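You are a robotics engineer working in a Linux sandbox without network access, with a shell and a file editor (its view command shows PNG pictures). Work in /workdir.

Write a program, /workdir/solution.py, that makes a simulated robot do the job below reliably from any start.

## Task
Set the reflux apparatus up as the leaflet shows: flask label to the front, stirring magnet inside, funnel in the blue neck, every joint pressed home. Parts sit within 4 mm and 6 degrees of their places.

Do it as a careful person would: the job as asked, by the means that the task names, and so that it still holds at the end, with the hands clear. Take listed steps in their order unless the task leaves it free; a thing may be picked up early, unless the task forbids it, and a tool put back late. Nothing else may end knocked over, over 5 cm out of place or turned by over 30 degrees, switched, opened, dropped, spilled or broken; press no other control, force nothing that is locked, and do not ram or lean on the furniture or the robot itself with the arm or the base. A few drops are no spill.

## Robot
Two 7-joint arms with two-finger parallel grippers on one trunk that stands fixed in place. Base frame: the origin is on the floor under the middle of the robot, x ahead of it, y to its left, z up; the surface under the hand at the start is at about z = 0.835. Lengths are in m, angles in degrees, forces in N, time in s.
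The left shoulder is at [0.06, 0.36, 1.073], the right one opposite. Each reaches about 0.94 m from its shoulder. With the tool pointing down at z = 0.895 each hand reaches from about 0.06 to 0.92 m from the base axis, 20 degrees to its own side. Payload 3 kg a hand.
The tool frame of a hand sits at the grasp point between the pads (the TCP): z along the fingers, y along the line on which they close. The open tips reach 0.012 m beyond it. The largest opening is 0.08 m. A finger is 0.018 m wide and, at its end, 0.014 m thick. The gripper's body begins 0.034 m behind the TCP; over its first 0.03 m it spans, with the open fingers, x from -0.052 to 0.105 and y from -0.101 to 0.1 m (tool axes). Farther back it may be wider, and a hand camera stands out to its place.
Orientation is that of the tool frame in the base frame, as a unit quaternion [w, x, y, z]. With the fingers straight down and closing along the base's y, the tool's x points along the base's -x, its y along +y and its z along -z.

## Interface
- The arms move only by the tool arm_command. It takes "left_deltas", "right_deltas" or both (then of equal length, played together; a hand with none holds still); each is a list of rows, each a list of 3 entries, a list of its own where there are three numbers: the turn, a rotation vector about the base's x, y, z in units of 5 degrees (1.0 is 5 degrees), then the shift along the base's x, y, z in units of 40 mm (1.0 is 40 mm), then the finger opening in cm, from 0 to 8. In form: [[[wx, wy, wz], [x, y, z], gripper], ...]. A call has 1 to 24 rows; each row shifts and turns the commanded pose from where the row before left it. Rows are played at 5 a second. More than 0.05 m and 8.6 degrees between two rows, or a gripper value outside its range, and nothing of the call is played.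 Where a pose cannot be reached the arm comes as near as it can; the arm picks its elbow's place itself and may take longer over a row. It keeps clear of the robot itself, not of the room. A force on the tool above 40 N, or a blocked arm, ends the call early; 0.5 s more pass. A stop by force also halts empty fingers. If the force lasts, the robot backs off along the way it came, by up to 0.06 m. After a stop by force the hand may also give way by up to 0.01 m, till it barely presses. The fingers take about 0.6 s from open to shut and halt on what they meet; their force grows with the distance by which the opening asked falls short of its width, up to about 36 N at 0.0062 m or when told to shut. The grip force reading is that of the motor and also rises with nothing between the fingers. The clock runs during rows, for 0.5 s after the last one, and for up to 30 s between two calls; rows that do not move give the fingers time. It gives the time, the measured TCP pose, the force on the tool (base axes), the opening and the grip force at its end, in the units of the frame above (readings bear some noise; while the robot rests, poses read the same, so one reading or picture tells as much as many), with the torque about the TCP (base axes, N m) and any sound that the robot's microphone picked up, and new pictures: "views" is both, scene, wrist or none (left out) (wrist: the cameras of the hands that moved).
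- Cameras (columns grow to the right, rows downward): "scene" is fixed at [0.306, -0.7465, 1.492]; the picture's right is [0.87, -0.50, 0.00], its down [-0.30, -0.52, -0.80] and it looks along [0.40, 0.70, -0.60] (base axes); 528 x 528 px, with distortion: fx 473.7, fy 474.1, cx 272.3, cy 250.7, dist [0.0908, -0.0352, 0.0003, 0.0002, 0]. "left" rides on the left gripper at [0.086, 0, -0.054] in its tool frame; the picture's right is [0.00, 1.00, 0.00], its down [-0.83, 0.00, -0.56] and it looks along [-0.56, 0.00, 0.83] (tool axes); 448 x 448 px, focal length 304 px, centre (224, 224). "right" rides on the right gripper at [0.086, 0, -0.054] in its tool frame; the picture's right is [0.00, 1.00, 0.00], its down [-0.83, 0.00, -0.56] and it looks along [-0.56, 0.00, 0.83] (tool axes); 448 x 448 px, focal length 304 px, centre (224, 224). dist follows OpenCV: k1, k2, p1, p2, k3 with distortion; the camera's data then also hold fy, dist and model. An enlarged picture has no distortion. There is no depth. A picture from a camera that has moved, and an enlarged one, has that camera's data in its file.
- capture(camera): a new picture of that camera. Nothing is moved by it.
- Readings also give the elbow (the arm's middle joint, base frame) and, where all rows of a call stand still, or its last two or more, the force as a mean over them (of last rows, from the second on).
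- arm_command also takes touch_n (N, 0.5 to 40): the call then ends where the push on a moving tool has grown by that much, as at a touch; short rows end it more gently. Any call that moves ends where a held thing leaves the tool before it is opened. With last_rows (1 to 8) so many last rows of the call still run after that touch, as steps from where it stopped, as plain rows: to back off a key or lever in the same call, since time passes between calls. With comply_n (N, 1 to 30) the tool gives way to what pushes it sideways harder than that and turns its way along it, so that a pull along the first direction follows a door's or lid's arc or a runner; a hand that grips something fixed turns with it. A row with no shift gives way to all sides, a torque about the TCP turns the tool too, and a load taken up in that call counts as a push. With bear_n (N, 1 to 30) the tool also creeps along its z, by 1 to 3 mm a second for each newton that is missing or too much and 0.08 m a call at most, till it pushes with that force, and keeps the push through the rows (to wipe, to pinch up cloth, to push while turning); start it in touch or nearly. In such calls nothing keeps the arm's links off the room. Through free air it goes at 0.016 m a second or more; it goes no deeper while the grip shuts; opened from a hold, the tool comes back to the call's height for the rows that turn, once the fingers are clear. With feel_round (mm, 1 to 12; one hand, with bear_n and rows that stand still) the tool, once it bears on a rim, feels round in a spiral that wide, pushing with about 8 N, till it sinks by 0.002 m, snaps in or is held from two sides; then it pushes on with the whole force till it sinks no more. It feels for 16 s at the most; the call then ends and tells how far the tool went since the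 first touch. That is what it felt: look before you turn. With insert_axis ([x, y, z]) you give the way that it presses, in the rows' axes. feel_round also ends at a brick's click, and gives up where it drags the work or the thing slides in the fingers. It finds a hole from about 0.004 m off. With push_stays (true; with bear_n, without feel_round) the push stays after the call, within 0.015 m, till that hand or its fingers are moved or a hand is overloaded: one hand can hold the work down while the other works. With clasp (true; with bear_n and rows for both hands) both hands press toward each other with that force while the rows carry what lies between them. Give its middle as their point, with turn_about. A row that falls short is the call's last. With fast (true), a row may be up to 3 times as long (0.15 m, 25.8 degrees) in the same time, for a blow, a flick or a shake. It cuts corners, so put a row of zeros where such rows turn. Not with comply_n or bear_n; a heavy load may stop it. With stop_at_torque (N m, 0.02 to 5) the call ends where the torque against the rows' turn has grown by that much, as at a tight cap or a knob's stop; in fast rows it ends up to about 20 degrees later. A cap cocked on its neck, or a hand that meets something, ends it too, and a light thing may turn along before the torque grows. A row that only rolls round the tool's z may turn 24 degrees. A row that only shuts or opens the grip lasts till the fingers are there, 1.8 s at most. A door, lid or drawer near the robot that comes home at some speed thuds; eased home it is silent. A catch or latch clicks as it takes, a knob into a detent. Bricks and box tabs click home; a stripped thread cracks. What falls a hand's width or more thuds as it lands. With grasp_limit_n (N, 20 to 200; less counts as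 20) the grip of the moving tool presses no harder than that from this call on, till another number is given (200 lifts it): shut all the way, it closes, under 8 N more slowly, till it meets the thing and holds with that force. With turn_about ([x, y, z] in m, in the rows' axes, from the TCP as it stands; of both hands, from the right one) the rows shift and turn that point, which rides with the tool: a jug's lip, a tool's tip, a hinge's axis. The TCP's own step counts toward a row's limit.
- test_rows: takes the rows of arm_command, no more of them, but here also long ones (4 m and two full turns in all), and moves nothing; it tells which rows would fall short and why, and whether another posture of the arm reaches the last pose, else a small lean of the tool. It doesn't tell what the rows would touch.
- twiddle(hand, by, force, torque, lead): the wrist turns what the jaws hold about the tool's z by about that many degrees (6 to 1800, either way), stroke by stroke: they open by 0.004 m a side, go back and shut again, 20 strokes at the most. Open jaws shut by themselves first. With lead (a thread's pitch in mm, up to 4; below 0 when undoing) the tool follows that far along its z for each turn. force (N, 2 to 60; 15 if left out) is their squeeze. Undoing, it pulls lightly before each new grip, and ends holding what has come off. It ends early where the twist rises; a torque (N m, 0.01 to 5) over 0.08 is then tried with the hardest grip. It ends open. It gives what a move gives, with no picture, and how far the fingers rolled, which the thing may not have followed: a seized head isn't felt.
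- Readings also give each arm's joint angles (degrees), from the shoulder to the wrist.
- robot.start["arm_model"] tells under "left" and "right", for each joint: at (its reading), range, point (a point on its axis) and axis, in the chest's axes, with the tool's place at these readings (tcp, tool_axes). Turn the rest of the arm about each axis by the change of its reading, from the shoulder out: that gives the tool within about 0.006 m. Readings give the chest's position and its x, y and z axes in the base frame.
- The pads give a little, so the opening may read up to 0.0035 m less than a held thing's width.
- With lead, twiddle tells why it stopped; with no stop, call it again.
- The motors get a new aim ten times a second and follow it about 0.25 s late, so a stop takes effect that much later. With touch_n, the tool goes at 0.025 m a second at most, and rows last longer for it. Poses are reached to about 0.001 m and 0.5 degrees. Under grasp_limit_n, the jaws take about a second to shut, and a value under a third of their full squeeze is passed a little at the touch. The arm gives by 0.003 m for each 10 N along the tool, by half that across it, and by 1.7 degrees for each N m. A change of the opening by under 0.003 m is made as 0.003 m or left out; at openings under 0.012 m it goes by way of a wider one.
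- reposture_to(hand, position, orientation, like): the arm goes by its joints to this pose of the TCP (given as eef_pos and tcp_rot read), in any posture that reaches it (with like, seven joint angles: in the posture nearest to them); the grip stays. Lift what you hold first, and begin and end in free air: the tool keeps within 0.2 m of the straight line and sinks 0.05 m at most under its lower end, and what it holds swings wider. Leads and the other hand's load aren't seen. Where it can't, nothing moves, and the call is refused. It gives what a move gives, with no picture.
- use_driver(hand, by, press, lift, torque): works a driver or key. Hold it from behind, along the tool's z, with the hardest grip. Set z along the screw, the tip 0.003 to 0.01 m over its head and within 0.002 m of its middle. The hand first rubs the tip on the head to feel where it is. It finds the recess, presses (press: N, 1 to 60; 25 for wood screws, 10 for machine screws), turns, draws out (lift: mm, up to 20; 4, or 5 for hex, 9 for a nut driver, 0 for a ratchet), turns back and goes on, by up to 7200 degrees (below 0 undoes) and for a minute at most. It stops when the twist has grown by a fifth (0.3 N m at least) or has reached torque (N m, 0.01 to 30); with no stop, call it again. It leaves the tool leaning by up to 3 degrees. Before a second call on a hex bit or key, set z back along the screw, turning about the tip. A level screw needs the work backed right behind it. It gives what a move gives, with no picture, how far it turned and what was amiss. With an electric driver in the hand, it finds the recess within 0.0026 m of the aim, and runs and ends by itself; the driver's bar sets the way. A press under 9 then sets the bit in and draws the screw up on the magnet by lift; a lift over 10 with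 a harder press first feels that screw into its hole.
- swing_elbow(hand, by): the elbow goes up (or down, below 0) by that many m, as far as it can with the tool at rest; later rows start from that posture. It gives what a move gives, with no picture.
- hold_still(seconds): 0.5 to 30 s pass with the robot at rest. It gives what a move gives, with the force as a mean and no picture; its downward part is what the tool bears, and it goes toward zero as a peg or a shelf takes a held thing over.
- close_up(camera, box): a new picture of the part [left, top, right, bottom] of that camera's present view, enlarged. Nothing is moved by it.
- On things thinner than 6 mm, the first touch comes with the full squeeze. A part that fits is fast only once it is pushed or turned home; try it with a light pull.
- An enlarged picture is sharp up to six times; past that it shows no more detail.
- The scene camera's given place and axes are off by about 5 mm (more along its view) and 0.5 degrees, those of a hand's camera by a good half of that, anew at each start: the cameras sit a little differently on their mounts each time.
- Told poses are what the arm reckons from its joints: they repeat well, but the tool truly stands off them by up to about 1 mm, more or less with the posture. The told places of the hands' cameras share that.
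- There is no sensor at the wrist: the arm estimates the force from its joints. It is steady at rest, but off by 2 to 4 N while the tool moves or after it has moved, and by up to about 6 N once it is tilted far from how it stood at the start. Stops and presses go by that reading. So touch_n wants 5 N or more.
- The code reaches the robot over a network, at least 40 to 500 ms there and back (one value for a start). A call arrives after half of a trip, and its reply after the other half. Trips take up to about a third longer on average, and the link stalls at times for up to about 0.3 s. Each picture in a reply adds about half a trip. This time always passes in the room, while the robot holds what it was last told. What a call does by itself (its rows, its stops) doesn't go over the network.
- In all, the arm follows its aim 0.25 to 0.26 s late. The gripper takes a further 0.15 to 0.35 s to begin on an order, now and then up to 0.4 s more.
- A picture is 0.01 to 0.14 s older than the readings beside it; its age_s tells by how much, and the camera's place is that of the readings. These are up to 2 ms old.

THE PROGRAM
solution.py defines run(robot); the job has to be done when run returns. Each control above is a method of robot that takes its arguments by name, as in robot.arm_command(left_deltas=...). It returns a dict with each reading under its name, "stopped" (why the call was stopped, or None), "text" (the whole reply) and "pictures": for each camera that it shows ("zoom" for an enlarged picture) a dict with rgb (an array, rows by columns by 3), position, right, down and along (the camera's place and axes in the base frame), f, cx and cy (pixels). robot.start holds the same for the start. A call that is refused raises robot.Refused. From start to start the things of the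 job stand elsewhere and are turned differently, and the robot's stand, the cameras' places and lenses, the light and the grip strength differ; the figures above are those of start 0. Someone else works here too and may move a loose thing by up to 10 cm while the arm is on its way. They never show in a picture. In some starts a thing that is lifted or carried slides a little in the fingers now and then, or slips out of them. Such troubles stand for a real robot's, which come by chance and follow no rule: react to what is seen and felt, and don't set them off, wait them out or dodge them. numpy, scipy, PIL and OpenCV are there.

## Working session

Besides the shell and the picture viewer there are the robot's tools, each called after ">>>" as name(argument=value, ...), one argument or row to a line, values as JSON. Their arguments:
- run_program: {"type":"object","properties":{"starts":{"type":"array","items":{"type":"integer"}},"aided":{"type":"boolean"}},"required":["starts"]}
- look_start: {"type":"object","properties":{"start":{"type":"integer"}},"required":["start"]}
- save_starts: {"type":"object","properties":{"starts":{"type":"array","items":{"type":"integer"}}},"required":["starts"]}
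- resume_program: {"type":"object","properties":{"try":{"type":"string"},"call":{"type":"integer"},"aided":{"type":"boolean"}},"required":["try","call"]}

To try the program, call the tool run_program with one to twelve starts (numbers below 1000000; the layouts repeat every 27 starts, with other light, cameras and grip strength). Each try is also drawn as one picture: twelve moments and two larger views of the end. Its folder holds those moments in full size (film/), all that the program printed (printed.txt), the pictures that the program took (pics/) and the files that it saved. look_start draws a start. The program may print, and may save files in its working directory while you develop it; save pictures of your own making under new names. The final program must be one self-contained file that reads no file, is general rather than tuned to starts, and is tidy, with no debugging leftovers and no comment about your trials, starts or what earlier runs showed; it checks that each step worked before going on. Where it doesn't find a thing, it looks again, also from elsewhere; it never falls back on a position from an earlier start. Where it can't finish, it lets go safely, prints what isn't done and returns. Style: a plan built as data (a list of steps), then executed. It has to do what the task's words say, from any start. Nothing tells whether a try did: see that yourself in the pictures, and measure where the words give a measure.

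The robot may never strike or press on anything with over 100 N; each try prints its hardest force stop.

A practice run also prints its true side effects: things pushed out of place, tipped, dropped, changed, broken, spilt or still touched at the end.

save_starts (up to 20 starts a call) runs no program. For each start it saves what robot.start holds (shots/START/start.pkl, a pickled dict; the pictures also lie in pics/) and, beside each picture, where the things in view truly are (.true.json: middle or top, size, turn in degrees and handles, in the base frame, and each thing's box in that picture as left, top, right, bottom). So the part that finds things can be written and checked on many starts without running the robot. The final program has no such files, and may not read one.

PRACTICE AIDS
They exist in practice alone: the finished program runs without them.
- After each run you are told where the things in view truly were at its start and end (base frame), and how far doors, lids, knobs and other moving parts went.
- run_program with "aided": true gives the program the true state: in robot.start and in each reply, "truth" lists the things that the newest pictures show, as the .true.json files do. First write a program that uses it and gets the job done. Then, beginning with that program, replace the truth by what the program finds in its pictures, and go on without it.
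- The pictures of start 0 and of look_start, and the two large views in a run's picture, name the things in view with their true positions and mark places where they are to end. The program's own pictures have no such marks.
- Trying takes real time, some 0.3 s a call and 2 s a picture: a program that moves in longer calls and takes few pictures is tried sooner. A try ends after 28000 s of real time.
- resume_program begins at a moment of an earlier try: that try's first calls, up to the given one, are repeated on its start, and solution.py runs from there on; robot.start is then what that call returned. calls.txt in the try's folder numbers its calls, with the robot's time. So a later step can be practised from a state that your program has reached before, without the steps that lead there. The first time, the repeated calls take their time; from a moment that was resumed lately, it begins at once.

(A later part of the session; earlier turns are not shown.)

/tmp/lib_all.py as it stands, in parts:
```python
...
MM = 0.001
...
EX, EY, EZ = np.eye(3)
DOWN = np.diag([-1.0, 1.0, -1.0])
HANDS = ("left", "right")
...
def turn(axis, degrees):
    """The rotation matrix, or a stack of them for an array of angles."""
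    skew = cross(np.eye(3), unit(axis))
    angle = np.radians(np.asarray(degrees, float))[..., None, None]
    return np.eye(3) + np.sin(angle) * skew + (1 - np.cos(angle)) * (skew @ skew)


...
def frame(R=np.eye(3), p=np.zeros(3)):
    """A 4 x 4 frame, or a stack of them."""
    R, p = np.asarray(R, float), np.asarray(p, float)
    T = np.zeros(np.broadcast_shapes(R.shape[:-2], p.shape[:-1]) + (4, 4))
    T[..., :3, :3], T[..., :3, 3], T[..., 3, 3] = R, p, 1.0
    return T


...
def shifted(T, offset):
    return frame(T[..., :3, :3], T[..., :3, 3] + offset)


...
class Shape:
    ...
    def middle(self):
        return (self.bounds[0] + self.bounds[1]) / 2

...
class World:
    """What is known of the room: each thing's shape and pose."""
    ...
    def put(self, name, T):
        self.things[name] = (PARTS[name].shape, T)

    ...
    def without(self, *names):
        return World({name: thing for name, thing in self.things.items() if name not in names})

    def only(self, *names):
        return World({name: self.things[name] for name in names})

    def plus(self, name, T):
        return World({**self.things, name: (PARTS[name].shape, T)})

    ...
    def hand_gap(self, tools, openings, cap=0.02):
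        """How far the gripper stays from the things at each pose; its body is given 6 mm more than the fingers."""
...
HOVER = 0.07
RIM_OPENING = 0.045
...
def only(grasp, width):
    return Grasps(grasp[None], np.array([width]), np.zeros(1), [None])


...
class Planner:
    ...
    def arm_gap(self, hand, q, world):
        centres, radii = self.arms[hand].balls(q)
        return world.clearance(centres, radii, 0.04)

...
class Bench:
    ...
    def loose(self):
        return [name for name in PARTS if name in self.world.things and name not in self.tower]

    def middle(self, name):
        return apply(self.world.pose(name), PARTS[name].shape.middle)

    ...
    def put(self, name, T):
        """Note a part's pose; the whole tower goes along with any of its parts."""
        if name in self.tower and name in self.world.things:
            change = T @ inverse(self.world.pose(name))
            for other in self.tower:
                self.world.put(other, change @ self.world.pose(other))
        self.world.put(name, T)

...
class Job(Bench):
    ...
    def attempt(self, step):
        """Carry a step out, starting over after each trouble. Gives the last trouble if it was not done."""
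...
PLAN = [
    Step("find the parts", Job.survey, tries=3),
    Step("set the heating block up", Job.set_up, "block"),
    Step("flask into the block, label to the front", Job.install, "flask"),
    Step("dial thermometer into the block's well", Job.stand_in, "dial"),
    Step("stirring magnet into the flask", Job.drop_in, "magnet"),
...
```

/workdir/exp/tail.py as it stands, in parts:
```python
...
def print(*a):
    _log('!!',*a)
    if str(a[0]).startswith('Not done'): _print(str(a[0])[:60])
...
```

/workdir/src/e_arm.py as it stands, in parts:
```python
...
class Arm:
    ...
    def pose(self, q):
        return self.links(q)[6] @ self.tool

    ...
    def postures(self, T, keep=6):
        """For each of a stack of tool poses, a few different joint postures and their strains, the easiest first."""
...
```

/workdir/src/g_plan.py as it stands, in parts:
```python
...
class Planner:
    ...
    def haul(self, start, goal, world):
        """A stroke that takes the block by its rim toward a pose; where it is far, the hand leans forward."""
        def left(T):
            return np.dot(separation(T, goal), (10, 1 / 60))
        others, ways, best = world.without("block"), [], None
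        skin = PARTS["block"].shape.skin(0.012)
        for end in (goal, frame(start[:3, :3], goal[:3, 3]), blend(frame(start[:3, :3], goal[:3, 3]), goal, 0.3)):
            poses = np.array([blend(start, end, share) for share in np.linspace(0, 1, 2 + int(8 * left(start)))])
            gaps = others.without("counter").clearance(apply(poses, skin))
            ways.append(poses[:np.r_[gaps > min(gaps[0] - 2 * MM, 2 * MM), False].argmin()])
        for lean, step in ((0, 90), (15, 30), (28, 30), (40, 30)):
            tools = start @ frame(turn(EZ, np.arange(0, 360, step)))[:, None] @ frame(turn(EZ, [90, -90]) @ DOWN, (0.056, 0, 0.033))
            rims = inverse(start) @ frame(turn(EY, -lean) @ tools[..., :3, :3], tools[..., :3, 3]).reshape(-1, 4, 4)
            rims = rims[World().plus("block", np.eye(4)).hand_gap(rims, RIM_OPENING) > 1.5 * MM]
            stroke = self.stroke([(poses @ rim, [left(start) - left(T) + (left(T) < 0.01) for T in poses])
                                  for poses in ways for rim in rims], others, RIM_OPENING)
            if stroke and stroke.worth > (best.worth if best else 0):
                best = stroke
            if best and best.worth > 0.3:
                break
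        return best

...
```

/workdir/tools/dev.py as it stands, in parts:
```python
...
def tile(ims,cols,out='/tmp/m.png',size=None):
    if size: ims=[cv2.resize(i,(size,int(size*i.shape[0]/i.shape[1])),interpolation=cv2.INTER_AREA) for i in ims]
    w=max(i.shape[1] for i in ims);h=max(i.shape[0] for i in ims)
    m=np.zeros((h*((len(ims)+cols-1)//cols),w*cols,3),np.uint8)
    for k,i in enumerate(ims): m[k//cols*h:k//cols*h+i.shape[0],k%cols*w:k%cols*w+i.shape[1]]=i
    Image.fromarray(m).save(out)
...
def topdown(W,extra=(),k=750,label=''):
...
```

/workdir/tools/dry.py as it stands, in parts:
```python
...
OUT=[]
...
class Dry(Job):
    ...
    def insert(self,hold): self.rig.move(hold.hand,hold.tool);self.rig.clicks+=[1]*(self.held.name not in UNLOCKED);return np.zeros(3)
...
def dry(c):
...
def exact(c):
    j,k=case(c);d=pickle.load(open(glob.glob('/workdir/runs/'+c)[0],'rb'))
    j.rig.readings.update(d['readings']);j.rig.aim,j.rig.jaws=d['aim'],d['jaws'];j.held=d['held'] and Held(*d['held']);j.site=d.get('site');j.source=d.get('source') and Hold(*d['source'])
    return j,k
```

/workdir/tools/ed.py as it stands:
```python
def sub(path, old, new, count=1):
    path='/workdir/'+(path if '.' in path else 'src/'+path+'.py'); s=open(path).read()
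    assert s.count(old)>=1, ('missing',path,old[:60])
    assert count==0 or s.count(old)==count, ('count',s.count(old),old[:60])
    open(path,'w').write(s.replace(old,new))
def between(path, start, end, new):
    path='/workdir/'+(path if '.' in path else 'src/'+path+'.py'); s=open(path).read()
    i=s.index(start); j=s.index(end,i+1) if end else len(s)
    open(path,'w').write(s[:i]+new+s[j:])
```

```bash
cd /workdir && cat > /tmp/haul.py <<'E'
import sys; sys.argv=['x']
exec(open('/workdir/tools/dry.py').read())
j,k=exact('038_start58/sub_229.pkl')
W=j.world; B=W.pose('block'); print(B[:3,3], W.pose('racks')[:3,3], {n:j.middle(n).round(3).tolist() for n in j.loose()})
P=j.planner
others=W.without('block')
for lean in (0,15,28,40,50,60,70):
  for az in (0,-15):
    tools = B @ frame(turn(EZ, np.arange(0, 360, 15)))[:, None] @ frame(turn(EZ, [90, -90]) @ DOWN, (0.056, 0, 0.033))
    R=turn(EZ,az)@turn(EY,-lean)@turn(EZ,-az)
    tools=frame(R @ tools[..., :3, :3], tools[..., :3, 3]).reshape(-1,4,4)
    g=World().plus('block',B).hand_gap(tools,RIM_OPENING)
    ok=g>1.5*MM
    g2=others.hand_gap(tools,RIM_OPENING,4*MM)>2*MM
    out=[]
    for h in HANDS:
        q,c=P.arms[h].postures(tools,4); c=c.min(1)
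        q2,c2=P.postures(h,others,tools,[-HOVER*tools[:,:3,2]])
        out.append((int(np.isfinite(c).sum()),int((np.isfinite(c)&ok).sum()),int((np.isfinite(c2)&ok&g2).sum()),round(float(np.min(np.where(ok&g2,c2,np.inf))),2)))
    print(lean,az,'clear',ok.sum(),'free',(ok&g2).sum(),out)
tile([topdown(W)],1)
E
OMP_NUM_THREADS=1 python3 -W ignore /tmp/haul.py; grep -n "RIM_OPENING\|^HOVER\|^WIDE\|^SLIM" src/*.py | head -5; sed -n '/    def postures/,/^class\|^def /p' src/e_arm.py; sed -n '/    def follow/,/    def [a-eg-z]/p' src/e_arm.py; grep -n '"block": ' -B12 -A3 src/b_parts.py | head -60
```

```text
[0.976 0.167 0.835] [ 0.625 -0.39   0.836] {'flask': [0.66, 0.29, 0.902], 'drying tube': [0.665, -0.349, 0.848], 'thermometer': [0.607, 0.041, 0.84], 'bung': [0.631, -0.095, 0.846], 'stopper': [0.643, -0.188, 0.846], 'sleeve': [0.629, -0.482, 0.872], 'condenser': [0.73, -0.193, 0.849], 'funnel': [0.733, -0.31, 0.919], 'adaptor': [0.785, -0.312, 0.846], 'dial': [0.817, 0.275, 0.852], 'magnet': [0.616, -0.376, 0.87]}
0 0 clear 44 free 44 [(0, 0, 0, inf), (0, 0, 0, inf)]
0 -15 clear 44 free 44 [(0, 0, 0, inf), (0, 0, 0, inf)]
15 0 clear 10 free 6 [(0, 0, 0, inf), (0, 0, 0, inf)]
15 -15 clear 12 free 8 [(0, 0, 0, inf), (0, 0, 0, inf)]
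28 0 clear 10 free 4 [(6, 6, 0, inf), (0, 0, 0, inf)]
28 -15 clear 12 free 6 [(6, 6, 0, inf), (0, 0, 0, inf)]
40 0 clear 0 free 0 [(14, 0, 0, inf), (0, 0, 0, inf)]
40 -15 clear 0 free 0 [(14, 0, 0, inf), (0, 0, 0, inf)]
50 0 clear 0 free 0 [(18, 0, 0, inf), (0, 0, 0, inf)]
50 -15 clear 0 free 0 [(18, 0, 0, inf), (0, 0, 0, inf)]
60 0 clear 0 free 0 [(18, 0, 0, inf), (0, 0, 0, inf)]
60 -15 clear 0 free 0 [(18, 0, 0, inf), (0, 0, 0, inf)]
70 0 clear 0 free 0 [(18, 0, 0, inf), (0, 0, 0, inf)]
70 -15 clear 0 free 0 [(16, 0, 0, inf), (0, 0, 0, inf)]
src/g_plan.py:5:SLIM, WIDE = 8 * MM, 20 * MM
src/g_plan.py:6:HOVER = 0.07
src/g_plan.py:7:RIM_OPENING = 0.045
src/g_plan.py:310:            rims = rims[World().plus("block", np.eye(4)).hand_gap(rims, RIM_OPENING) > 1.5 * MM]
src/g_plan.py:312:                                  for poses in ways for rim in rims], others, RIM_OPENING)
    def postures(self, T, keep=6):
        """For each of a stack of tool poses, a few different joint postures and their strains, the easiest first."""
        up, normal = unit(self.wrist - self.shoulder), self.axes[3]
        upper, fore = self.elbow - self.shoulder, self.wrist - self.elbow
        a, b = norm(upper), norm(fore)
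        q7 = np.arange(self.low[6] + 6, self.high[6] - 5, 5.0)
        back = inverse(self.pose(np.outer(q7, np.eye(7)[6])))
        reach = apply(T, apply(back, self.wrist)) - self.shoulder
        pin = (back[:, :3, :3] @ self.axes[5]) @ np.swapaxes(T[:, :3, :3], 1, 2)
        span, way = norm(reach), unit(reach)
        with np.errstate(all="ignore"):
            at_shoulder = np.arccos((a * a + span * span - b * b) / (2 * a * span))
            at_wrist = np.arccos((b * b + span * span - a * a) / (2 * b * span))
            upper_lean = at_shoulder + np.radians(angle_between(upper, up))
            fore_lean = -at_wrist - np.radians(angle_between(fore, up))
            first = unit(pin - dot(pin, way)[..., None] * way)
            cos = -dot(pin, way) / (np.tan(fore_lean) * dot(pin, first))
            sin = np.sqrt(1 - cos * cos)
        crest = np.stack([cos[..., None] * first + sign * sin[..., None] * cross(way, first) for sign in (1, -1)], 2)
        level = unit(cross(EZ, way))[:, :, None] * SIDE[self.hand]
        swivel = np.degrees(np.arctan2(dot(crest, level), crest[..., 2] / np.hypot(way[..., :1], way[..., 1:2])))
        n, k, branch = np.nonzero((swivel > -50) & (swivel < 120))
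        crest, swivel, way, pin = crest[n, k, branch], swivel[n, k, branch], way[n, k], pin[n, k]
        arm, forearm = (np.cos(lean[n, k])[:, None] * way + np.sin(lean[n, k])[:, None] * crest
                        for lean in (upper_lean, fore_lean))
        hinge, sense = cross(crest, way), self.axes @ up
        q1 = angle_about(self.axes[0], cross(normal, up), arm)
        q1 = np.where(abs(q1) > 110, wrap(q1 + 180), q1)
        axle = turn(self.axes[0], q1) @ normal
        q = np.stack([q1, angle_about(axle, up, arm), angle_about(sense[2] * arm, axle, hinge),
                      angle_about(hinge, arm, forearm), angle_about(sense[4] * forearm, hinge, pin),
                      angle_about(pin, forearm, T[n, :3, 2]), q7[k]], -1)
        strain = self.strain(q) + 0.4 * ((swivel - 10) / 80) ** 2 + 0.15 * (q[:, 2] / 100) ** 2
        family = np.clip((swivel + 50) // 34, 0, 4).astype(int) * 2 + (abs(q[:, 4]) > 90)
        order = np.argsort(-strain)
        best, strains = np.zeros((len(T), 10, 7)), np.full((len(T), 10), np.inf)
        best[n[order], family[order]], strains[n[order], family[order]] = q[order], strain[order]
        order = np.argsort(strains, 1)[:, :keep]
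        return np.take_along_axis(best, order[..., None], 1), np.take_along_axis(strains, order, 1)

    def strain(self, q):
        """How awkward postures are: 0 at ease, about 1 near a joint's end, infinite past it."""
        margin = np.minimum(q - self.low, self.high - q)
        strain = (np.maximum(1 - margin / [30, 20, 30, 22, 30, 25, 25], 0) ** 2).sum(-1)
        return np.where((margin > 4).all(-1), strain, np.inf)

    def jacobian(self, q, point):
        """The tool's pose, and how each joint shifts a point of the tool (first three rows) and turns it."""
        links = self.links(q)
        T = links[6] @ self.tool
        axes = np.stack([link[..., :3, :3] @ axis for link, axis in zip(links, self.axes)], -2)
        centres = np.stack([apply(link, centre) for link, centre in zip(links, self.points)], -2)
        return T, np.swapaxes(np.concatenate([cross(axes, apply(T, point)[..., None, :] - centres), axes], -1), -1, -2)

    def nudge(self, q, point, goals):
        """Postures near the given ones that bring a point of the tool to the goals, whichever way the tool turns."""
        weights = np.array([1.0, 1.0, 1.0, 1.0, 0.15, 0.15, 0.05])
        for _ in range(5):
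            T, J = self.jacobian(q, point)
            q = np.clip(q + least_step(J[..., :3, :], goals - apply(T, point), weights, 1e-3), self.low + 4, self.high - 4)
        return q

    def follow(self, q, goals):
        """The postures to which a short straight move of the tool leads, and their strains."""
        for _ in range(4):
            T, J = self.jacobian(q, np.zeros(3))
            error = np.concatenate([goals[..., :3, 3] - T[..., :3, 3],
                                    0.5 * sum(cross(T[..., :3, k], goals[..., :3, k]) for k in range(3))], -1)
            q = q + least_step(J, error, np.ones(7), 2e-4)
        return q, np.where(abs(error).max(-1) < 0.004, self.strain(q), np.inf)


def least_step(J, error, weights, damping):
    def follow(self, q, goals):
        """The postures to which a short straight move of the tool leads, and their strains."""
        for _ in range(4):
            T, J = self.jacobian(q, np.zeros(3))
            error = np.concatenate([goals[..., :3, 3] - T[..., :3, 3],
                                    0.5 * sum(cross(T[..., :3, k], goals[..., :3, k]) for k in range(3))], -1)
            q = q + least_step(J, error, np.ones(7), 2e-4)
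        return q, np.where(abs(error).max(-1) < 0.004, self.strain(q), np.inf)


def least_step(J, error, weights, damping):
    """The least joint step (degrees) that removes an error."""
    across = np.swapaxes(J, -1, -2)
    pull = np.linalg.solve((J * weights) @ across + damping * np.eye(J.shape[-2]), error[..., None])
    return np.degrees(weights * (across @ pull)[..., 0])
125-
126-
127-def magnet_shape():
128-    return Shape().lathe([(-9.4, -7.2, 3, 5.2, WHITE), (-7.2, 7.2, 5.2, 5.2, WHITE), (7.2, 9.4, 5.2, 3, WHITE)])
129-
130-
131-def along(*heights):
132-    return np.outer(heights, EZ)
133-
134-
135-# In the order of the search: what is easiest to tell comes first.
136-PARTS = {
137:    "block": Part(block_shape(), period=360),
138-    "flask": Part(flask_shape(), "block", (0, 0, 8), 36, 360, (92,),
139-                  grips=on_axis(15, 124, 130) + [((0, y, 112), 10) for y in (-38, 38)],
140-                  anchors=[(RED, (0, 38, 113)), (BLUE, (0, -38, 113))]),
```

View /tmp/m.png

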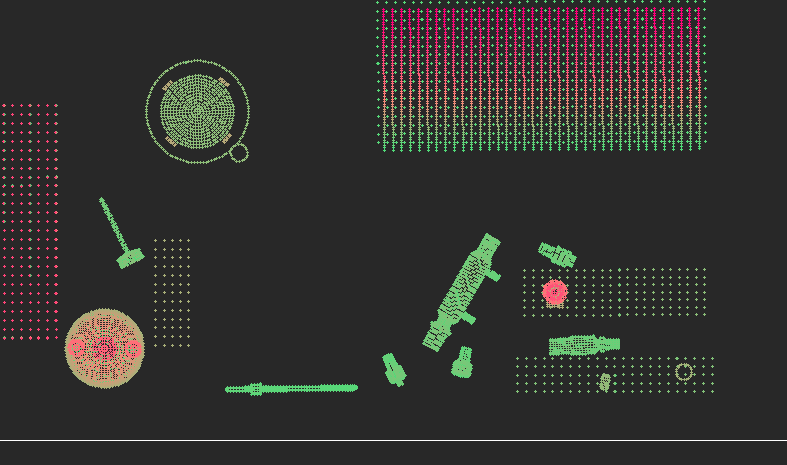

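```bash
cd /workdir && sed -n '/^def block_shape/,/^def /p' src/b_parts.py; sed -n '/^def hand_shape/,/^def \|^class /p' src/*.py; sed -n '/    def hand_gap/,/^$/p' src/f_world.py; for r in runs/03[4-8]_start*; do grep -m1 "search block" $r/log.txt | sed "s|^|$r |" | awk '{print $1,$10,$11,$12,$13}'; done | sort -k2 | tail -40 | tr '\n' ';'
```

```text
def block_shape():
    shape = Shape().lathe([(0, 34.5, 68, 68, NOTHING), (34.5, 35.5, 68, 68, WHITE)]).ring((0, 0, 35.5), 50.2, GREY, WHITE)
    shape.lathe([(0, 36, 11.2, 11.2, NOTHING), (36, 37, 11.2, 11.2, WHITE)], (57.9, 52.2, 0))
    for angle in (45, 135, 225, 315):
        shape.box((52, -6.5, 35), (54, 6.5, 58), NOTHING, turn(EZ, angle))
    return shape.bore([(7, 18, 29, 41.4), (18, 28, 41.4, 47.5), (28, 36, 47.5, 50.3), (36, 80, 50.3, 50.3)])


def flask_shape():
def hand_shape(opening_mm, body=True):
    """The gripper in its tool frame, or its fingers alone."""
    shape = Shape()
    for (low, high), side in itertools.product(FINGER, (1, -1)):
        shape.box(np.add(low, (0, opening_mm / 2, 0)) * (1, side, 1),
                  np.add(high, (0, opening_mm / 2, 0)) * (1, side, 1), NOTHING)
    for side in (1, -1):
        shape.box((-10, 0, -19), (10, -10 * side, 0), NOTHING, turn(EX, 35 * side), (0, side * (opening_mm / 2 + 15.7), -5.5))
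    if body:
        for low, high in [*PALM, CAMERA_BOX]:
            shape.box(low, high, NOTHING)
        shape.lathe([(-240, -104, 46, 46, NOTHING)])
    return shape


# ---------------------------------------------------------------- pictures and pose fitting

class Lens:
    def hand_gap(self, tools, openings, cap=0.02):
        """How far the gripper stays from the things at each pose; its body is given 6 mm more than the fingers."""
        openings = np.broadcast_to(openings, len(tools))
        if len(tools) > 400:
            return np.concatenate([self.hand_gap(tools[k:k + 400], openings[k:k + 400], cap) for k in range(0, len(tools), 400)])
        spread = (openings[:, None] * HAND_SPREAD)[..., None] * EY
        heads = apply(tools, HAND_POINTS[:, 0] + spread)[:, :, None]
        rough = self.clearance(heads, (HAND_RADII + HAND_MARGINS)[:, None], cap)
        gap = np.minimum((rough + HAND_RADII + (rough >= cap)).min(1, initial=cap), cap)
        n, k = np.nonzero((rough < gap[:, None]) & (gap[:, None] > -5 * MM))
        np.minimum.at(gap, n, self.clearance(apply(tools[n], HAND_POINTS[k] + spread[n, k, None]), HAND_MARGINS[k, None], cap))
        return gap
runs/035_start33 [ 608.6 -167.4 863.4];runs/037_start42 [ 659.7 -176.5 863.7];runs/037_start48 [ 688.6 -209.8 863.2];runs/034_start2 [ 764.3 -127. 864.3];runs/038_start56 [ 764.8 -127.1 864.4];runs/037_start52 [ 788.2 -164.5 862.7];runs/034_start12 [ 812.9 -209.3 863.4];runs/034_start11 [644.4 -57.6 863.9] [-0.;runs/035_start38 [644.8 -57.7 863.7] [-0.;runs/038_start65 [645.3 -57.5 863.7] [-0.;runs/035_start35 [683.7 -11.6 863.2] [-0.;runs/038_start62 [684.1 -11.4 864.2] [-0.;runs/034_start8 [684.1 -12.3 863.8] [-0.;runs/037_start51 [702.3 -48.9 863.3] [-0.;runs/037_start53 [709.9 -71.3 863.1] [-0.;runs/035_start32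 [743.4 -29.8 863.8] [-0.;runs/038_start59 [744.3 -29.7 863.1] [-0.;runs/035_start34 [744.3 -30. 863. ];runs/038_start61 [744.9 -30.5 863.6] [-0.;runs/037_start49 [765.6 -22.6 863.1] [-0.;runs/037_start44 [775.9 -47.5 863.7] [-0.;runs/037_start43 [786.6 -68.6 863. ];runs/037_start46 [787.2 -57.3 863.2] [-0.;runs/038_start55 [791.2 -76.9 865.2] [-0.;runs/035_start28 [791.6 -75.8 862.9] [-0.;runs/035_start30 [796.4 -70.3 863. ];runs/038_start57 [796.6 -69.6 863.4] [-0.;runs/035_start36 [798.6 -61.9 863.3] [-0.;runs/038_start63 [799.3 -61.5 863.7] [-0.;runs/035_start41 [807.4 -21.2 863.5] [-0.;runs/038_start54 [813.9 -82.3 863.1] [-0.;runs/034_start0 [814.8 -82.3 863.3] [-0.;runs/035_start37 [821.5 -91.6 863. ];runs/038_start64 [822.2 -91.8 863.9] [-0.;runs/037_start47 [834. -77.1 863.8] [-0.;runs/037_start50 [881.4 113.4 863.3] [-0.;runs/035_start40 [885.8 112.9 863.7] [-0.;runs/038_start58 [944.4 99.9 863.4] [-0.;runs/034_start4 [944.8 98.5 862.4] [-0.;runs/035_start31 [945.2 99. 863.8] [-0.;grep: runs/036_start15/log.txt: No such file or directory
grep: runs/036_start16/log.txt: No such file or directory
grep: runs/036_start17/log.txt: No such file or directory
grep: runs/036_start18/log.txt: No such file or directory
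grep: runs/036_start19/log.txt: No such file or directory
grep: runs/036_start20/log.txt: No such file or directory
grep: runs/036_start21/log.txt: No such file or directory
grep: runs/036_start22/log.txt: No such file or directory
grep: runs/036_start23/log.txt: No such file or directory
grep: runs/036_start24/log.txt: No such file or directory
grep: runs/036_start25/log.txt: No such file or directory
grep: runs/036_start26/log.txt: No such file or directory
```

```bash
cd /workdir && cat > /tmp/haul.py <<'E'
import sys; sys.argv=['x']
exec(open('/workdir/tools/dry.py').read())
j,k=exact('038_start58/sub_229.pkl')
W=j.world; B=W.pose('block')
P=j.planner
others=W.without('block')
for lean in (20,28,35,42,50,60):
  for z in (0.033,0.037):
    angs=np.arange(0,360,15)
    tools = B @ frame(turn(EZ, angs))[:, None] @ frame(turn(EZ, [90, -90]) @ DOWN, (0.058, 0, z))
    R=turn(EY,-lean)
    tools=frame(R @ tools[..., :3, :3], tools[..., :3, 3]).reshape(-1,4,4)
    g=World().plus('block',B).hand_gap(tools,RIM_OPENING)
    q,c=P.arms['left'].postures(tools,4); c=c.min(1)
    for i in np.flatnonzero(np.isfinite(c)&(g>-3*MM)):
        gaps={n:round(W.only(n).hand_gap(tools[i:i+1],RIM_OPENING,0.02)[0]*1e3) for n in others.things}
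        ag={n:round(float(P.arm_gap('left',q[i,0],W.only(n)))*1e3) for n in others.things}
        print(lean,z,angs[i//2],i%2,'g%.1f c%.2f'%(g[i]*1e3,c[i]),{n:v for n,v in gaps.items() if v<10},{n:v for n,v in ag.items() if v<20}, tools[i,:3,0].round(1))
E
OMP_NUM_THREADS=1 python3 -W ignore /tmp/haul.py; grep -n "FURNITURE" -B22 -A8 src/b_parts.py | sed -n 1,60p
```

```text
28 0.033 0 0 g4.3 c0.25 {'counter': 5, 'racks': -11} {} [-0.1  1.  -0. ]
28 0.033 0 1 g4.3 c0.47 {'counter': 5, 'racks': -11} {} [ 0.1 -1.   0. ]
28 0.033 315 0 g5.5 c0.62 {'counter': 7, 'dial': 8} {'balance': 12} [0.6 0.7 0.3]
28 0.033 315 1 g5.5 c0.62 {'counter': 7, 'dial': 8} {'balance': 12} [-0.6 -0.7 -0.3]
28 0.033 330 0 g5.1 c0.23 {'counter': 6, 'racks': -10} {'balance': 19} [0.4 0.9 0.2]
28 0.033 330 1 g5.1 c0.23 {'counter': 6, 'racks': -10} {'balance': 19} [-0.4 -0.9 -0.2]
28 0.033 345 0 g4.4 c0.16 {'counter': 5, 'racks': -9} {} [0.2 1.  0.1]
28 0.033 345 1 g4.4 c0.18 {'counter': 5, 'racks': -9} {} [-0.2 -1.  -0.1]
28 0.037 0 0 g4.3 c0.24 {'counter': 9, 'racks': -11} {} [-0.1  1.  -0. ]
28 0.037 0 1 g4.3 c0.45 {'counter': 9, 'racks': -11} {} [ 0.1 -1.   0. ]
28 0.037 315 0 g6.5 c0.58 {} {'balance': 13} [0.6 0.7 0.3]
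28 0.037 315 1 g6.5 c0.58 {} {'balance': 13} [-0.6 -0.7 -0.3]
28 0.037 330 0 g5.1 c0.21 {'racks': -6} {} [0.4 0.9 0.2]
28 0.037 330 1 g5.1 c0.21 {'racks': -6} {} [-0.4 -0.9 -0.2]
28 0.037 345 0 g4.4 c0.15 {'counter': 9, 'racks': -9} {} [0.2 1.  0.1]
28 0.037 345 1 g4.4 c0.17 {'counter': 9, 'racks': -9} {} [-0.2 -1.  -0.1]
35 0.033 0 0 g1.6 c0.01 {'counter': -4, 'racks': -17} {} [-0.  1. -0.]
35 0.033 0 1 g1.6 c0.15 {'counter': -4, 'racks': -17} {'flask': 12} [ 0. -1.  0.]
35 0.033 15 0 g2.0 c0.07 {'counter': -4} {} [-0.3  0.9 -0.2]
35 0.033 15 1 g2.0 c0.80 {'counter': -4} {'flask': 18} [ 0.3 -0.9  0.2]
35 0.033 300 0 g1.5 c0.32 {'counter': 8, 'dial': 1} {'balance': 1, 'flask': 11} [0.7 0.5 0.5]
35 0.033 300 1 g1.5 c0.32 {'counter': 8, 'racks': 9, 'dial': 1} {'balance': 1, 'flask': 11} [-0.7 -0.5 -0.5]
35 0.033 315 0 g4.6 c0.04 {'counter': 4, 'dial': 2} {'balance': 5} [0.5 0.7 0.4]
35 0.033 315 1 g4.6 c0.04 {'counter': 4, 'dial': 2} {'balance': 5} [-0.5 -0.7 -0.4]
35 0.033 330 0 g2.7 c0.00 {'counter': -2, 'racks': -17} {'balance': 8} [0.4 0.9 0.3]
35 0.033 330 1 g2.7 c0.00 {'counter': -2, 'racks': -17} {'balance': 8} [-0.4 -0.9 -0.3]
35 0.033 345 0 g1.7 c0.00 {'counter': -5, 'racks': -14} {} [0.2 1.  0.1]
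35 0.033 345 1 g1.7 c0.04 {'counter': -5, 'racks': -14} {} [-0.2 -1.  -0.1]
35 0.037 0 0 g1.6 c0.00 {'counter': 0, 'racks': -17} {} [-0.  1. -0.]
35 0.037 0 1 g1.6 c0.14 {'counter': 0, 'racks': -17} {'flask': 14} [ 0. -1.  0.]
35 0.037 15 0 g2.0 c0.06 {'counter': 0} {} [-0.3  0.9 -0.2]
35 0.037 15 1 g2.0 c0.79 {'counter': 0} {} [ 0.3 -0.9  0.2]
35 0.037 300 0 g3.7 c0.29 {'dial': 2} {'balance': 1, 'flask': 15} [0.7 0.5 0.5]
35 0.037 300 1 g3.7 c0.29 {'racks': 9, 'dial': 2} {'balance': 1, 'flask': 15} [-0.7 -0.5 -0.5]
35 0.037 315 0 g4.6 c0.04 {'counter': 8, 'dial': 5} {'balance': 5} [0.5 0.7 0.4]
35 0.037 315 1 g4.6 c0.04 {'counter': 8, 'dial': 5} {'balance': 5} [-0.5 -0.7 -0.4]
35 0.037 330 0 g2.7 c0.00 {'counter': 2, 'racks': -13} {'balance': 8} [0.4 0.9 0.3]
35 0.037 330 1 g2.7 c0.00 {'counter': 2, 'racks': -13} {'balance': 8} [-0.4 -0.9 -0.3]
35 0.037 345 0 g1.7 c0.00 {'counter': -1, 'racks': -14} {} [0.2 1.  0.1]
35 0.037 345 1 g1.7 c0.04 {'counter': -1, 'racks': -14} {} [-0.2 -1.  -0.1]
42 0.033 0 0 g-1.3 c0.00 {'counter': -16, 'racks': -17} {'racks': 6, 'flask': 11} [-0.  1. -0.]
42 0.033 0 1 g-1.3 c0.12 {'counter': -16, 'racks': -17} {'racks': 18, 'flask': -7} [ 0. -1.  0.]
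42 0.033 15 0 g-0.8 c0.00 {'counter': -17} {'racks': 7, 'flask': 19} [-0.2  0.9 -0.2]
42 0.033 15 1 g-0.8 c0.49 {'counter': -17} {'racks': 17, 'flask': 3} [ 0.2 -0.9  0.2]
42 0.033 300 0 g1.9 c0.04 {'counter': 3, 'dial': -3} {'racks': 7, 'balance': -10, 'flask': 0} [0.6 0.5 0.6]
42 0.033 300 1 g1.9 c0.04 {'counter': -5, 'racks': 9, 'dial': -3} {'racks': 7, 'balance': -10, 'flask': 0} [-0.6 -0.5 -0.6]
42 0.033 315 0 g2.6 c0.00 {'counter': -8, 'racks': 6, 'dial': -1} {'racks': 6, 'balance': -12, 'flask': -8} [0.5 0.7 0.4]
42 0.033 315 1 g2.6 c0.00 {'counter': -8, 'racks': 6, 'dial': -1} {'racks': 6, 'balance': -12, 'flask': -8} [-0.5 -0.7 -0.4]
42 0.033 330 0 g0.1 c0.00 {'counter': -15, 'racks': -18, 'dial': 9} {'racks': 6, 'balance': 1, 'flask': -1} [0.3 0.9 0.3]
42 0.033 330 1 g0.1 c0.01 {'counter': -15, 'racks': -18, 'dial': 9} {'racks': 6, 'balance': 8, 'flask': 2} [-0.3 -0.9 -0.3]
42 0.033 345 0 g-1.1 c0.00 {'counter': -17, 'racks': -5} {'racks': 6, 'balance': 13, 'flask': 1} [0.2 1.  0.1]
42 0.033 345 1 g-1.1 c0.05 {'counter': -17, 'racks': -19} {'racks': 19, 'flask': 0} [-0.2 -1.  -0.1]
42 0.037 0 0 g-1.3 c0.00 {'counter': -12, 'racks': -17} {'racks': 10, 'flask': 12} [-0.  1. -0.]
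42 0.037 0 1 g-1.3 c0.12 {'counter': -12, 'racks': -17} {'flask': -7} [ 0. -1.  0.]
42 0.037 15 0 g-0.8 c0.00 {'counter': -13} {'racks': 11} [-0.2  0.9 -0.2]
42 0.037 15 1 g-0.8 c0.48 {'counter': -13} {'flask': 3} [ 0.2 -0.9  0.2]
42 0.037 300 0 g4.3 c0.04 {'counter': 7, 'dial': -1} {'racks': 11, 'balance': -10, 'flask': 3} [0.6 0.5 0.6]
42 0.037 300 1 g4.3 c0.04 {'counter': -1, 'racks': 9, 'dial': -1} {'racks': 11, 'balance': -10, 'flask': 3} [-0.6 -0.5 -0.6]
42 0.037 315 0 g2.6 c0.00 {'counter': -4, 'racks': 7, 'dial': 1} {'racks': 10, 'balance': -12, 'flask': -5} [0.5 0.7 0.4]
42 0.037 315 1 g2.6 c0.00 {'counter': -4, 'racks': 7, 'dial': 1} {'racks': 10, 'balance': -12, 'flask': -5} [-0.5 -0.7 -0.4]
42 0.037 330 0 g0.1 c0.00 {'counter': -11, 'racks': -19} {'racks': 10, 'balance': 1, 'flask': -1} [0.3 0.9 0.3]
42 0.037 330 1 g0.1 c0.01 {'counter': -11, 'racks': -19} {'racks': 10, 'balance': 8, 'flask': 3} [-0.3 -0.9 -0.3]
42 0.037 345 0 g-1.1 c0.00 {'counter': -13, 'racks': -19} {'racks': 10, 'balance': 13, 'flask': 1} [0.2 1.  0.1]
42 0.037 345 1 g-1.1 c0.05 {'counter': -13, 'racks': -19} {'flask': 0} [-0.2 -1.  -0.1]
50 0.033 300 0 g1.9 c0.02 {'counter': -7, 'dial': -8} {'racks': -25, 'balance': -22, 'flask': -30} [0.5 0.5 0.6]
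50 0.033 300 1 g1.9 c0.02 {'counter': -20, 'racks': 9, 'dial': -8} {'racks': -25, 'balance': -22, 'flask': -30} [-0.5 -0.5 -0.6]
50 0.033 315 0 g0.2 c0.00 {'counter': -20, 'racks': 0, 'dial': -6} {'racks': -10, 'balance': -16, 'flask': -34} [0.4 0.7 0.5]
50 0.033 315 1 g0.2 c0.02 {'counter': -20, 'racks': 0, 'dial': -6} {'racks': -25, 'balance': -14, 'flask': -21} [-0.4 -0.7 -0.5]
50 0.033 330 0 g-3.0 c0.00 {'counter': -5, 'racks': -13, 'dial': 0} {'racks': -10, 'balance': -2, 'flask': -30} [0.3 0.9 0.3]
50 0.033 330 1 g-3.0 c0.05 {'counter': -28, 'racks': -14, 'dial': 0} {'racks': -25, 'balance': 8, 'flask': -11} [-0.3 -0.9 -0.3]
50 0.037 300 0 g2.1 c0.02 {'counter': -3, 'dial': -6} {'racks': -21, 'balance': -22, 'flask': -28} [0.5 0.5 0.6]
50 0.037 300 1 g2.1 c0.02 {'counter': -16, 'racks': 9, 'dial': -6} {'racks': -21, 'balance': -22, 'flask': -28} [-0.5 -0.5 -0.6]
50 0.037 315 0 g0.2 c0.00 {'counter': -16, 'racks': 0, 'dial': -4} {'racks': -7, 'balance': -16, 'flask': -32} [0.4 0.7 0.5]
50 0.037 315 1 g0.2 c0.02 {'counter': -16, 'racks': 0, 'dial': -4} {'racks': -21, 'balance': -14, 'flask': -19} [-0.4 -0.7 -0.5]
50 0.037 330 0 g-3.0 c0.00 {'counter': -24, 'racks': -13, 'dial': 2} {'racks': -6, 'balance': -2, 'flask': -27} [0.3 0.9 0.3]
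50 0.037 330 1 g-3.0 c0.05 {'counter': -24, 'racks': -10, 'dial': 2} {'racks': -21, 'balance': 8, 'flask': -11} [-0.3 -0.9 -0.3]
60 0.033 300 0 g-0.2 c0.08 {'counter': -19, 'racks': 3, 'dial': -4} {'counter': -7, 'racks': -51, 'balance': 7, 'dial': 6, 'flask': -60} [0.4 0.5 0.7]
60 0.033 300 1 g-0.2 c0.08 {'counter': -37, 'racks': 3, 'dial': -4} {'counter': -7, 'racks': -51, 'balance': 7, 'dial': 5, 'flask': -60} [-0.4 -0.5 -0.7]
60 0.033 315 0 g-2.8 c0.08 {'counter': -12, 'racks': -7, 'dial': -12} {'counter': -5, 'racks': -49, 'dial': 10, 'flask': -53} [0.3 0.7 0.6]
60 0.033 315 1 g-2.8 c0.08 {'counter': -11, 'racks': -7, 'dial': -12} {'counter': -5, 'racks': -49, 'dial': 10, 'flask': -53} [-0.3 -0.7 -0.6]
60 0.037 285 0 g-2.8 c0.18 {'counter': 3, 'dial': 0} {'counter': -11, 'racks': -61, 'balance': -21, 'dial': -6, 'flask': -39} [0.5 0.3 0.8]
60 0.037 285 1 g-2.8 c0.18 {'counter': -41, 'dial': 0} {'counter': -11, 'racks': -61, 'balance': -21, 'dial': -6, 'flask': -39} [-0.5 -0.3 -0.8]
60 0.037 300 0 g1.9 c0.08 {'counter': -15, 'racks': 7, 'dial': -4} {'counter': -3, 'racks': -49, 'balance': 7, 'dial': 8, 'flask': -60} [0.4 0.5 0.7]
60 0.037 300 1 g1.9 c0.08 {'counter': -33, 'racks': 7, 'dial': -4} {'counter': -3, 'racks': -49, 'balance': 7, 'dial': 8, 'flask': -60} [-0.4 -0.5 -0.7]
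60 0.037 315 0 g-2.8 c0.07 {'counter': -8, 'racks': -7, 'dial': -10} {'racks': 15, 'balance': -9, 'flask': -41} [0.3 0.7 0.6]
60 0.037 315 1 g-2.8 c0.08 {'counter': -7, 'racks': -7, 'dial': -10} {'counter': -1, 'racks': -45, 'dial': 11, 'flask': -52} [-0.3 -0.7 -0.6]
167-              + [(110, -80, 7.2, 33), (110, 0, 12, 33), (110, 80, 7.2, 33), (151, 591, 3.6, 50), (70, 591, 2.4, 50)])
168-COUNTER_FRONT, COUNTER_END = -87 * MM, -206 * MM
169-
170-
171-def racks_shape():
172-    shape = Shape()
173-    for (x, y), (a, b), height in RACKS:
174-        shape.box((x - a, y - b, 0), (x + a, y + b, height), NOTHING)
175-        shape.border(np.array([(x - a, y - b, height), (x + a, y - b, height), (x + a, y + b, height),
176-                               (x - a, y + b, height)], float), GREY, NOTHING)
177-    for x, y, radius, height in RACK_HOLES:
178-        shape.bore([(3, height + 20, radius, radius)], (x, y, 0))
179-    return shape
180-
181-
182-def leaflet_shape():
183-    lean = turn(EY, 35)
184-    shape = Shape().box((0, -210, 0), (4, 210, 322), NOTHING, lean, (-95, 0, 3)).box((-85, -218, 0), (102, 218, 6), NOTHING)
185-    corners = np.array([(0, -210, 0), (0, 210, 0), (0, 210, 322), (0, -210, 322)]) @ lean.T + (-95, 0, 3)
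186-    return shape.border(corners, WHITE, NOTHING, -lean[:, 0])
187-
188-
189:FURNITURE = {
190-    "counter": Shape().box((COUNTER_FRONT / MM, COUNTER_END / MM, -835), (600, 1500, 0), NOTHING),
191-    "racks": racks_shape(),
192-    "balance": Shape().box((50, 745, 0), (360, 1045, 170), NOTHING),
193-    "shelf": Shape().box((235, -260, 470), (600, 1500, 560), NOTHING).box((560, -600, 0), (700, 1500, 900), NOTHING),
194-}
195-LEAFLET, NECKS = leaflet_shape(), necks_shape()
196-
197-MOUNT = frame(axes_from([-0.5626, 0, 0.8267], EY), [0.086, 0, -0.054])
```

```bash
cd /workdir && python3 - <<'E'
import sys; sys.path.insert(0,'tools')
from ed import *
sub('g_plan','''        for lean, step in ((0, 90), (15, 30), (28, 30), (40, 30)):
            tools = start @ frame(turn(EZ, np.arange(0, 360, step)))[:, None] @ frame(turn(EZ, [90, -90]) @ DOWN, (0.056, 0, 0.033))
''','''        for lean, step, height in ((0, 90, 0.033), (15, 30, 0.033), (28, 15, 0.035), (35, 10, 0.037), (42, 10, 0.039)):
            astride = frame(turn(EZ, [90, -90]) @ DOWN, (0.057, 0, height))
            tools = start @ frame(turn(EZ, np.arange(0, 360, step)))[:, None] @ astride
''')
E
cat > /tmp/haul2.py <<'E'
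import sys; sys.argv=['x']
exec(open('/workdir/tools/dry.py').read())
for dx,dy in [(0,0),(.03,-.03),(.05,-.06),(.06,-.1),(0,.03),(.02,-.14),(.065,-.067)]:
    j,k=exact('038_start58/sub_229.pkl'); del OUT[:]
    j.world.put('block',shifted(j.world.pose('block'),np.array([dx,dy,0])))
    p=j.world.pose('block')[:2,3].round(3);t=time.time()
    tr=j.attempt(PLAN[1]._replace(tries=2))
    print(p,tr,'%.0fs'%(time.time()-t),' '.join(OUT)[:300],flush=True)
E
OMP_NUM_THREADS=1 python3 -W ignore /tmp/haul2.py
```

```text
[0.976 0.167] None 16s dragl35 35mm0d dragl28 259mm3d
[1.006 0.137] the block cannot be moved 21s !Trouble the block cannot be moved !Trouble the block cannot be moved
[1.026 0.107] the block cannot be moved 23s !Trouble the block cannot be moved !Trouble the block cannot be moved
[1.036 0.067] the block cannot be moved 19s !Trouble the block cannot be moved !Trouble the block cannot be moved
[0.976 0.197] the block cannot be moved 17s !Trouble the block cannot be moved !Trouble the block cannot be moved
[0.996 0.027] the block cannot be moved 20s !Trouble the block cannot be moved !Trouble the block cannot be moved
[1.041 0.1  ] the block cannot be moved 27s !Trouble the block cannot be moved !Trouble the block cannot be moved
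```

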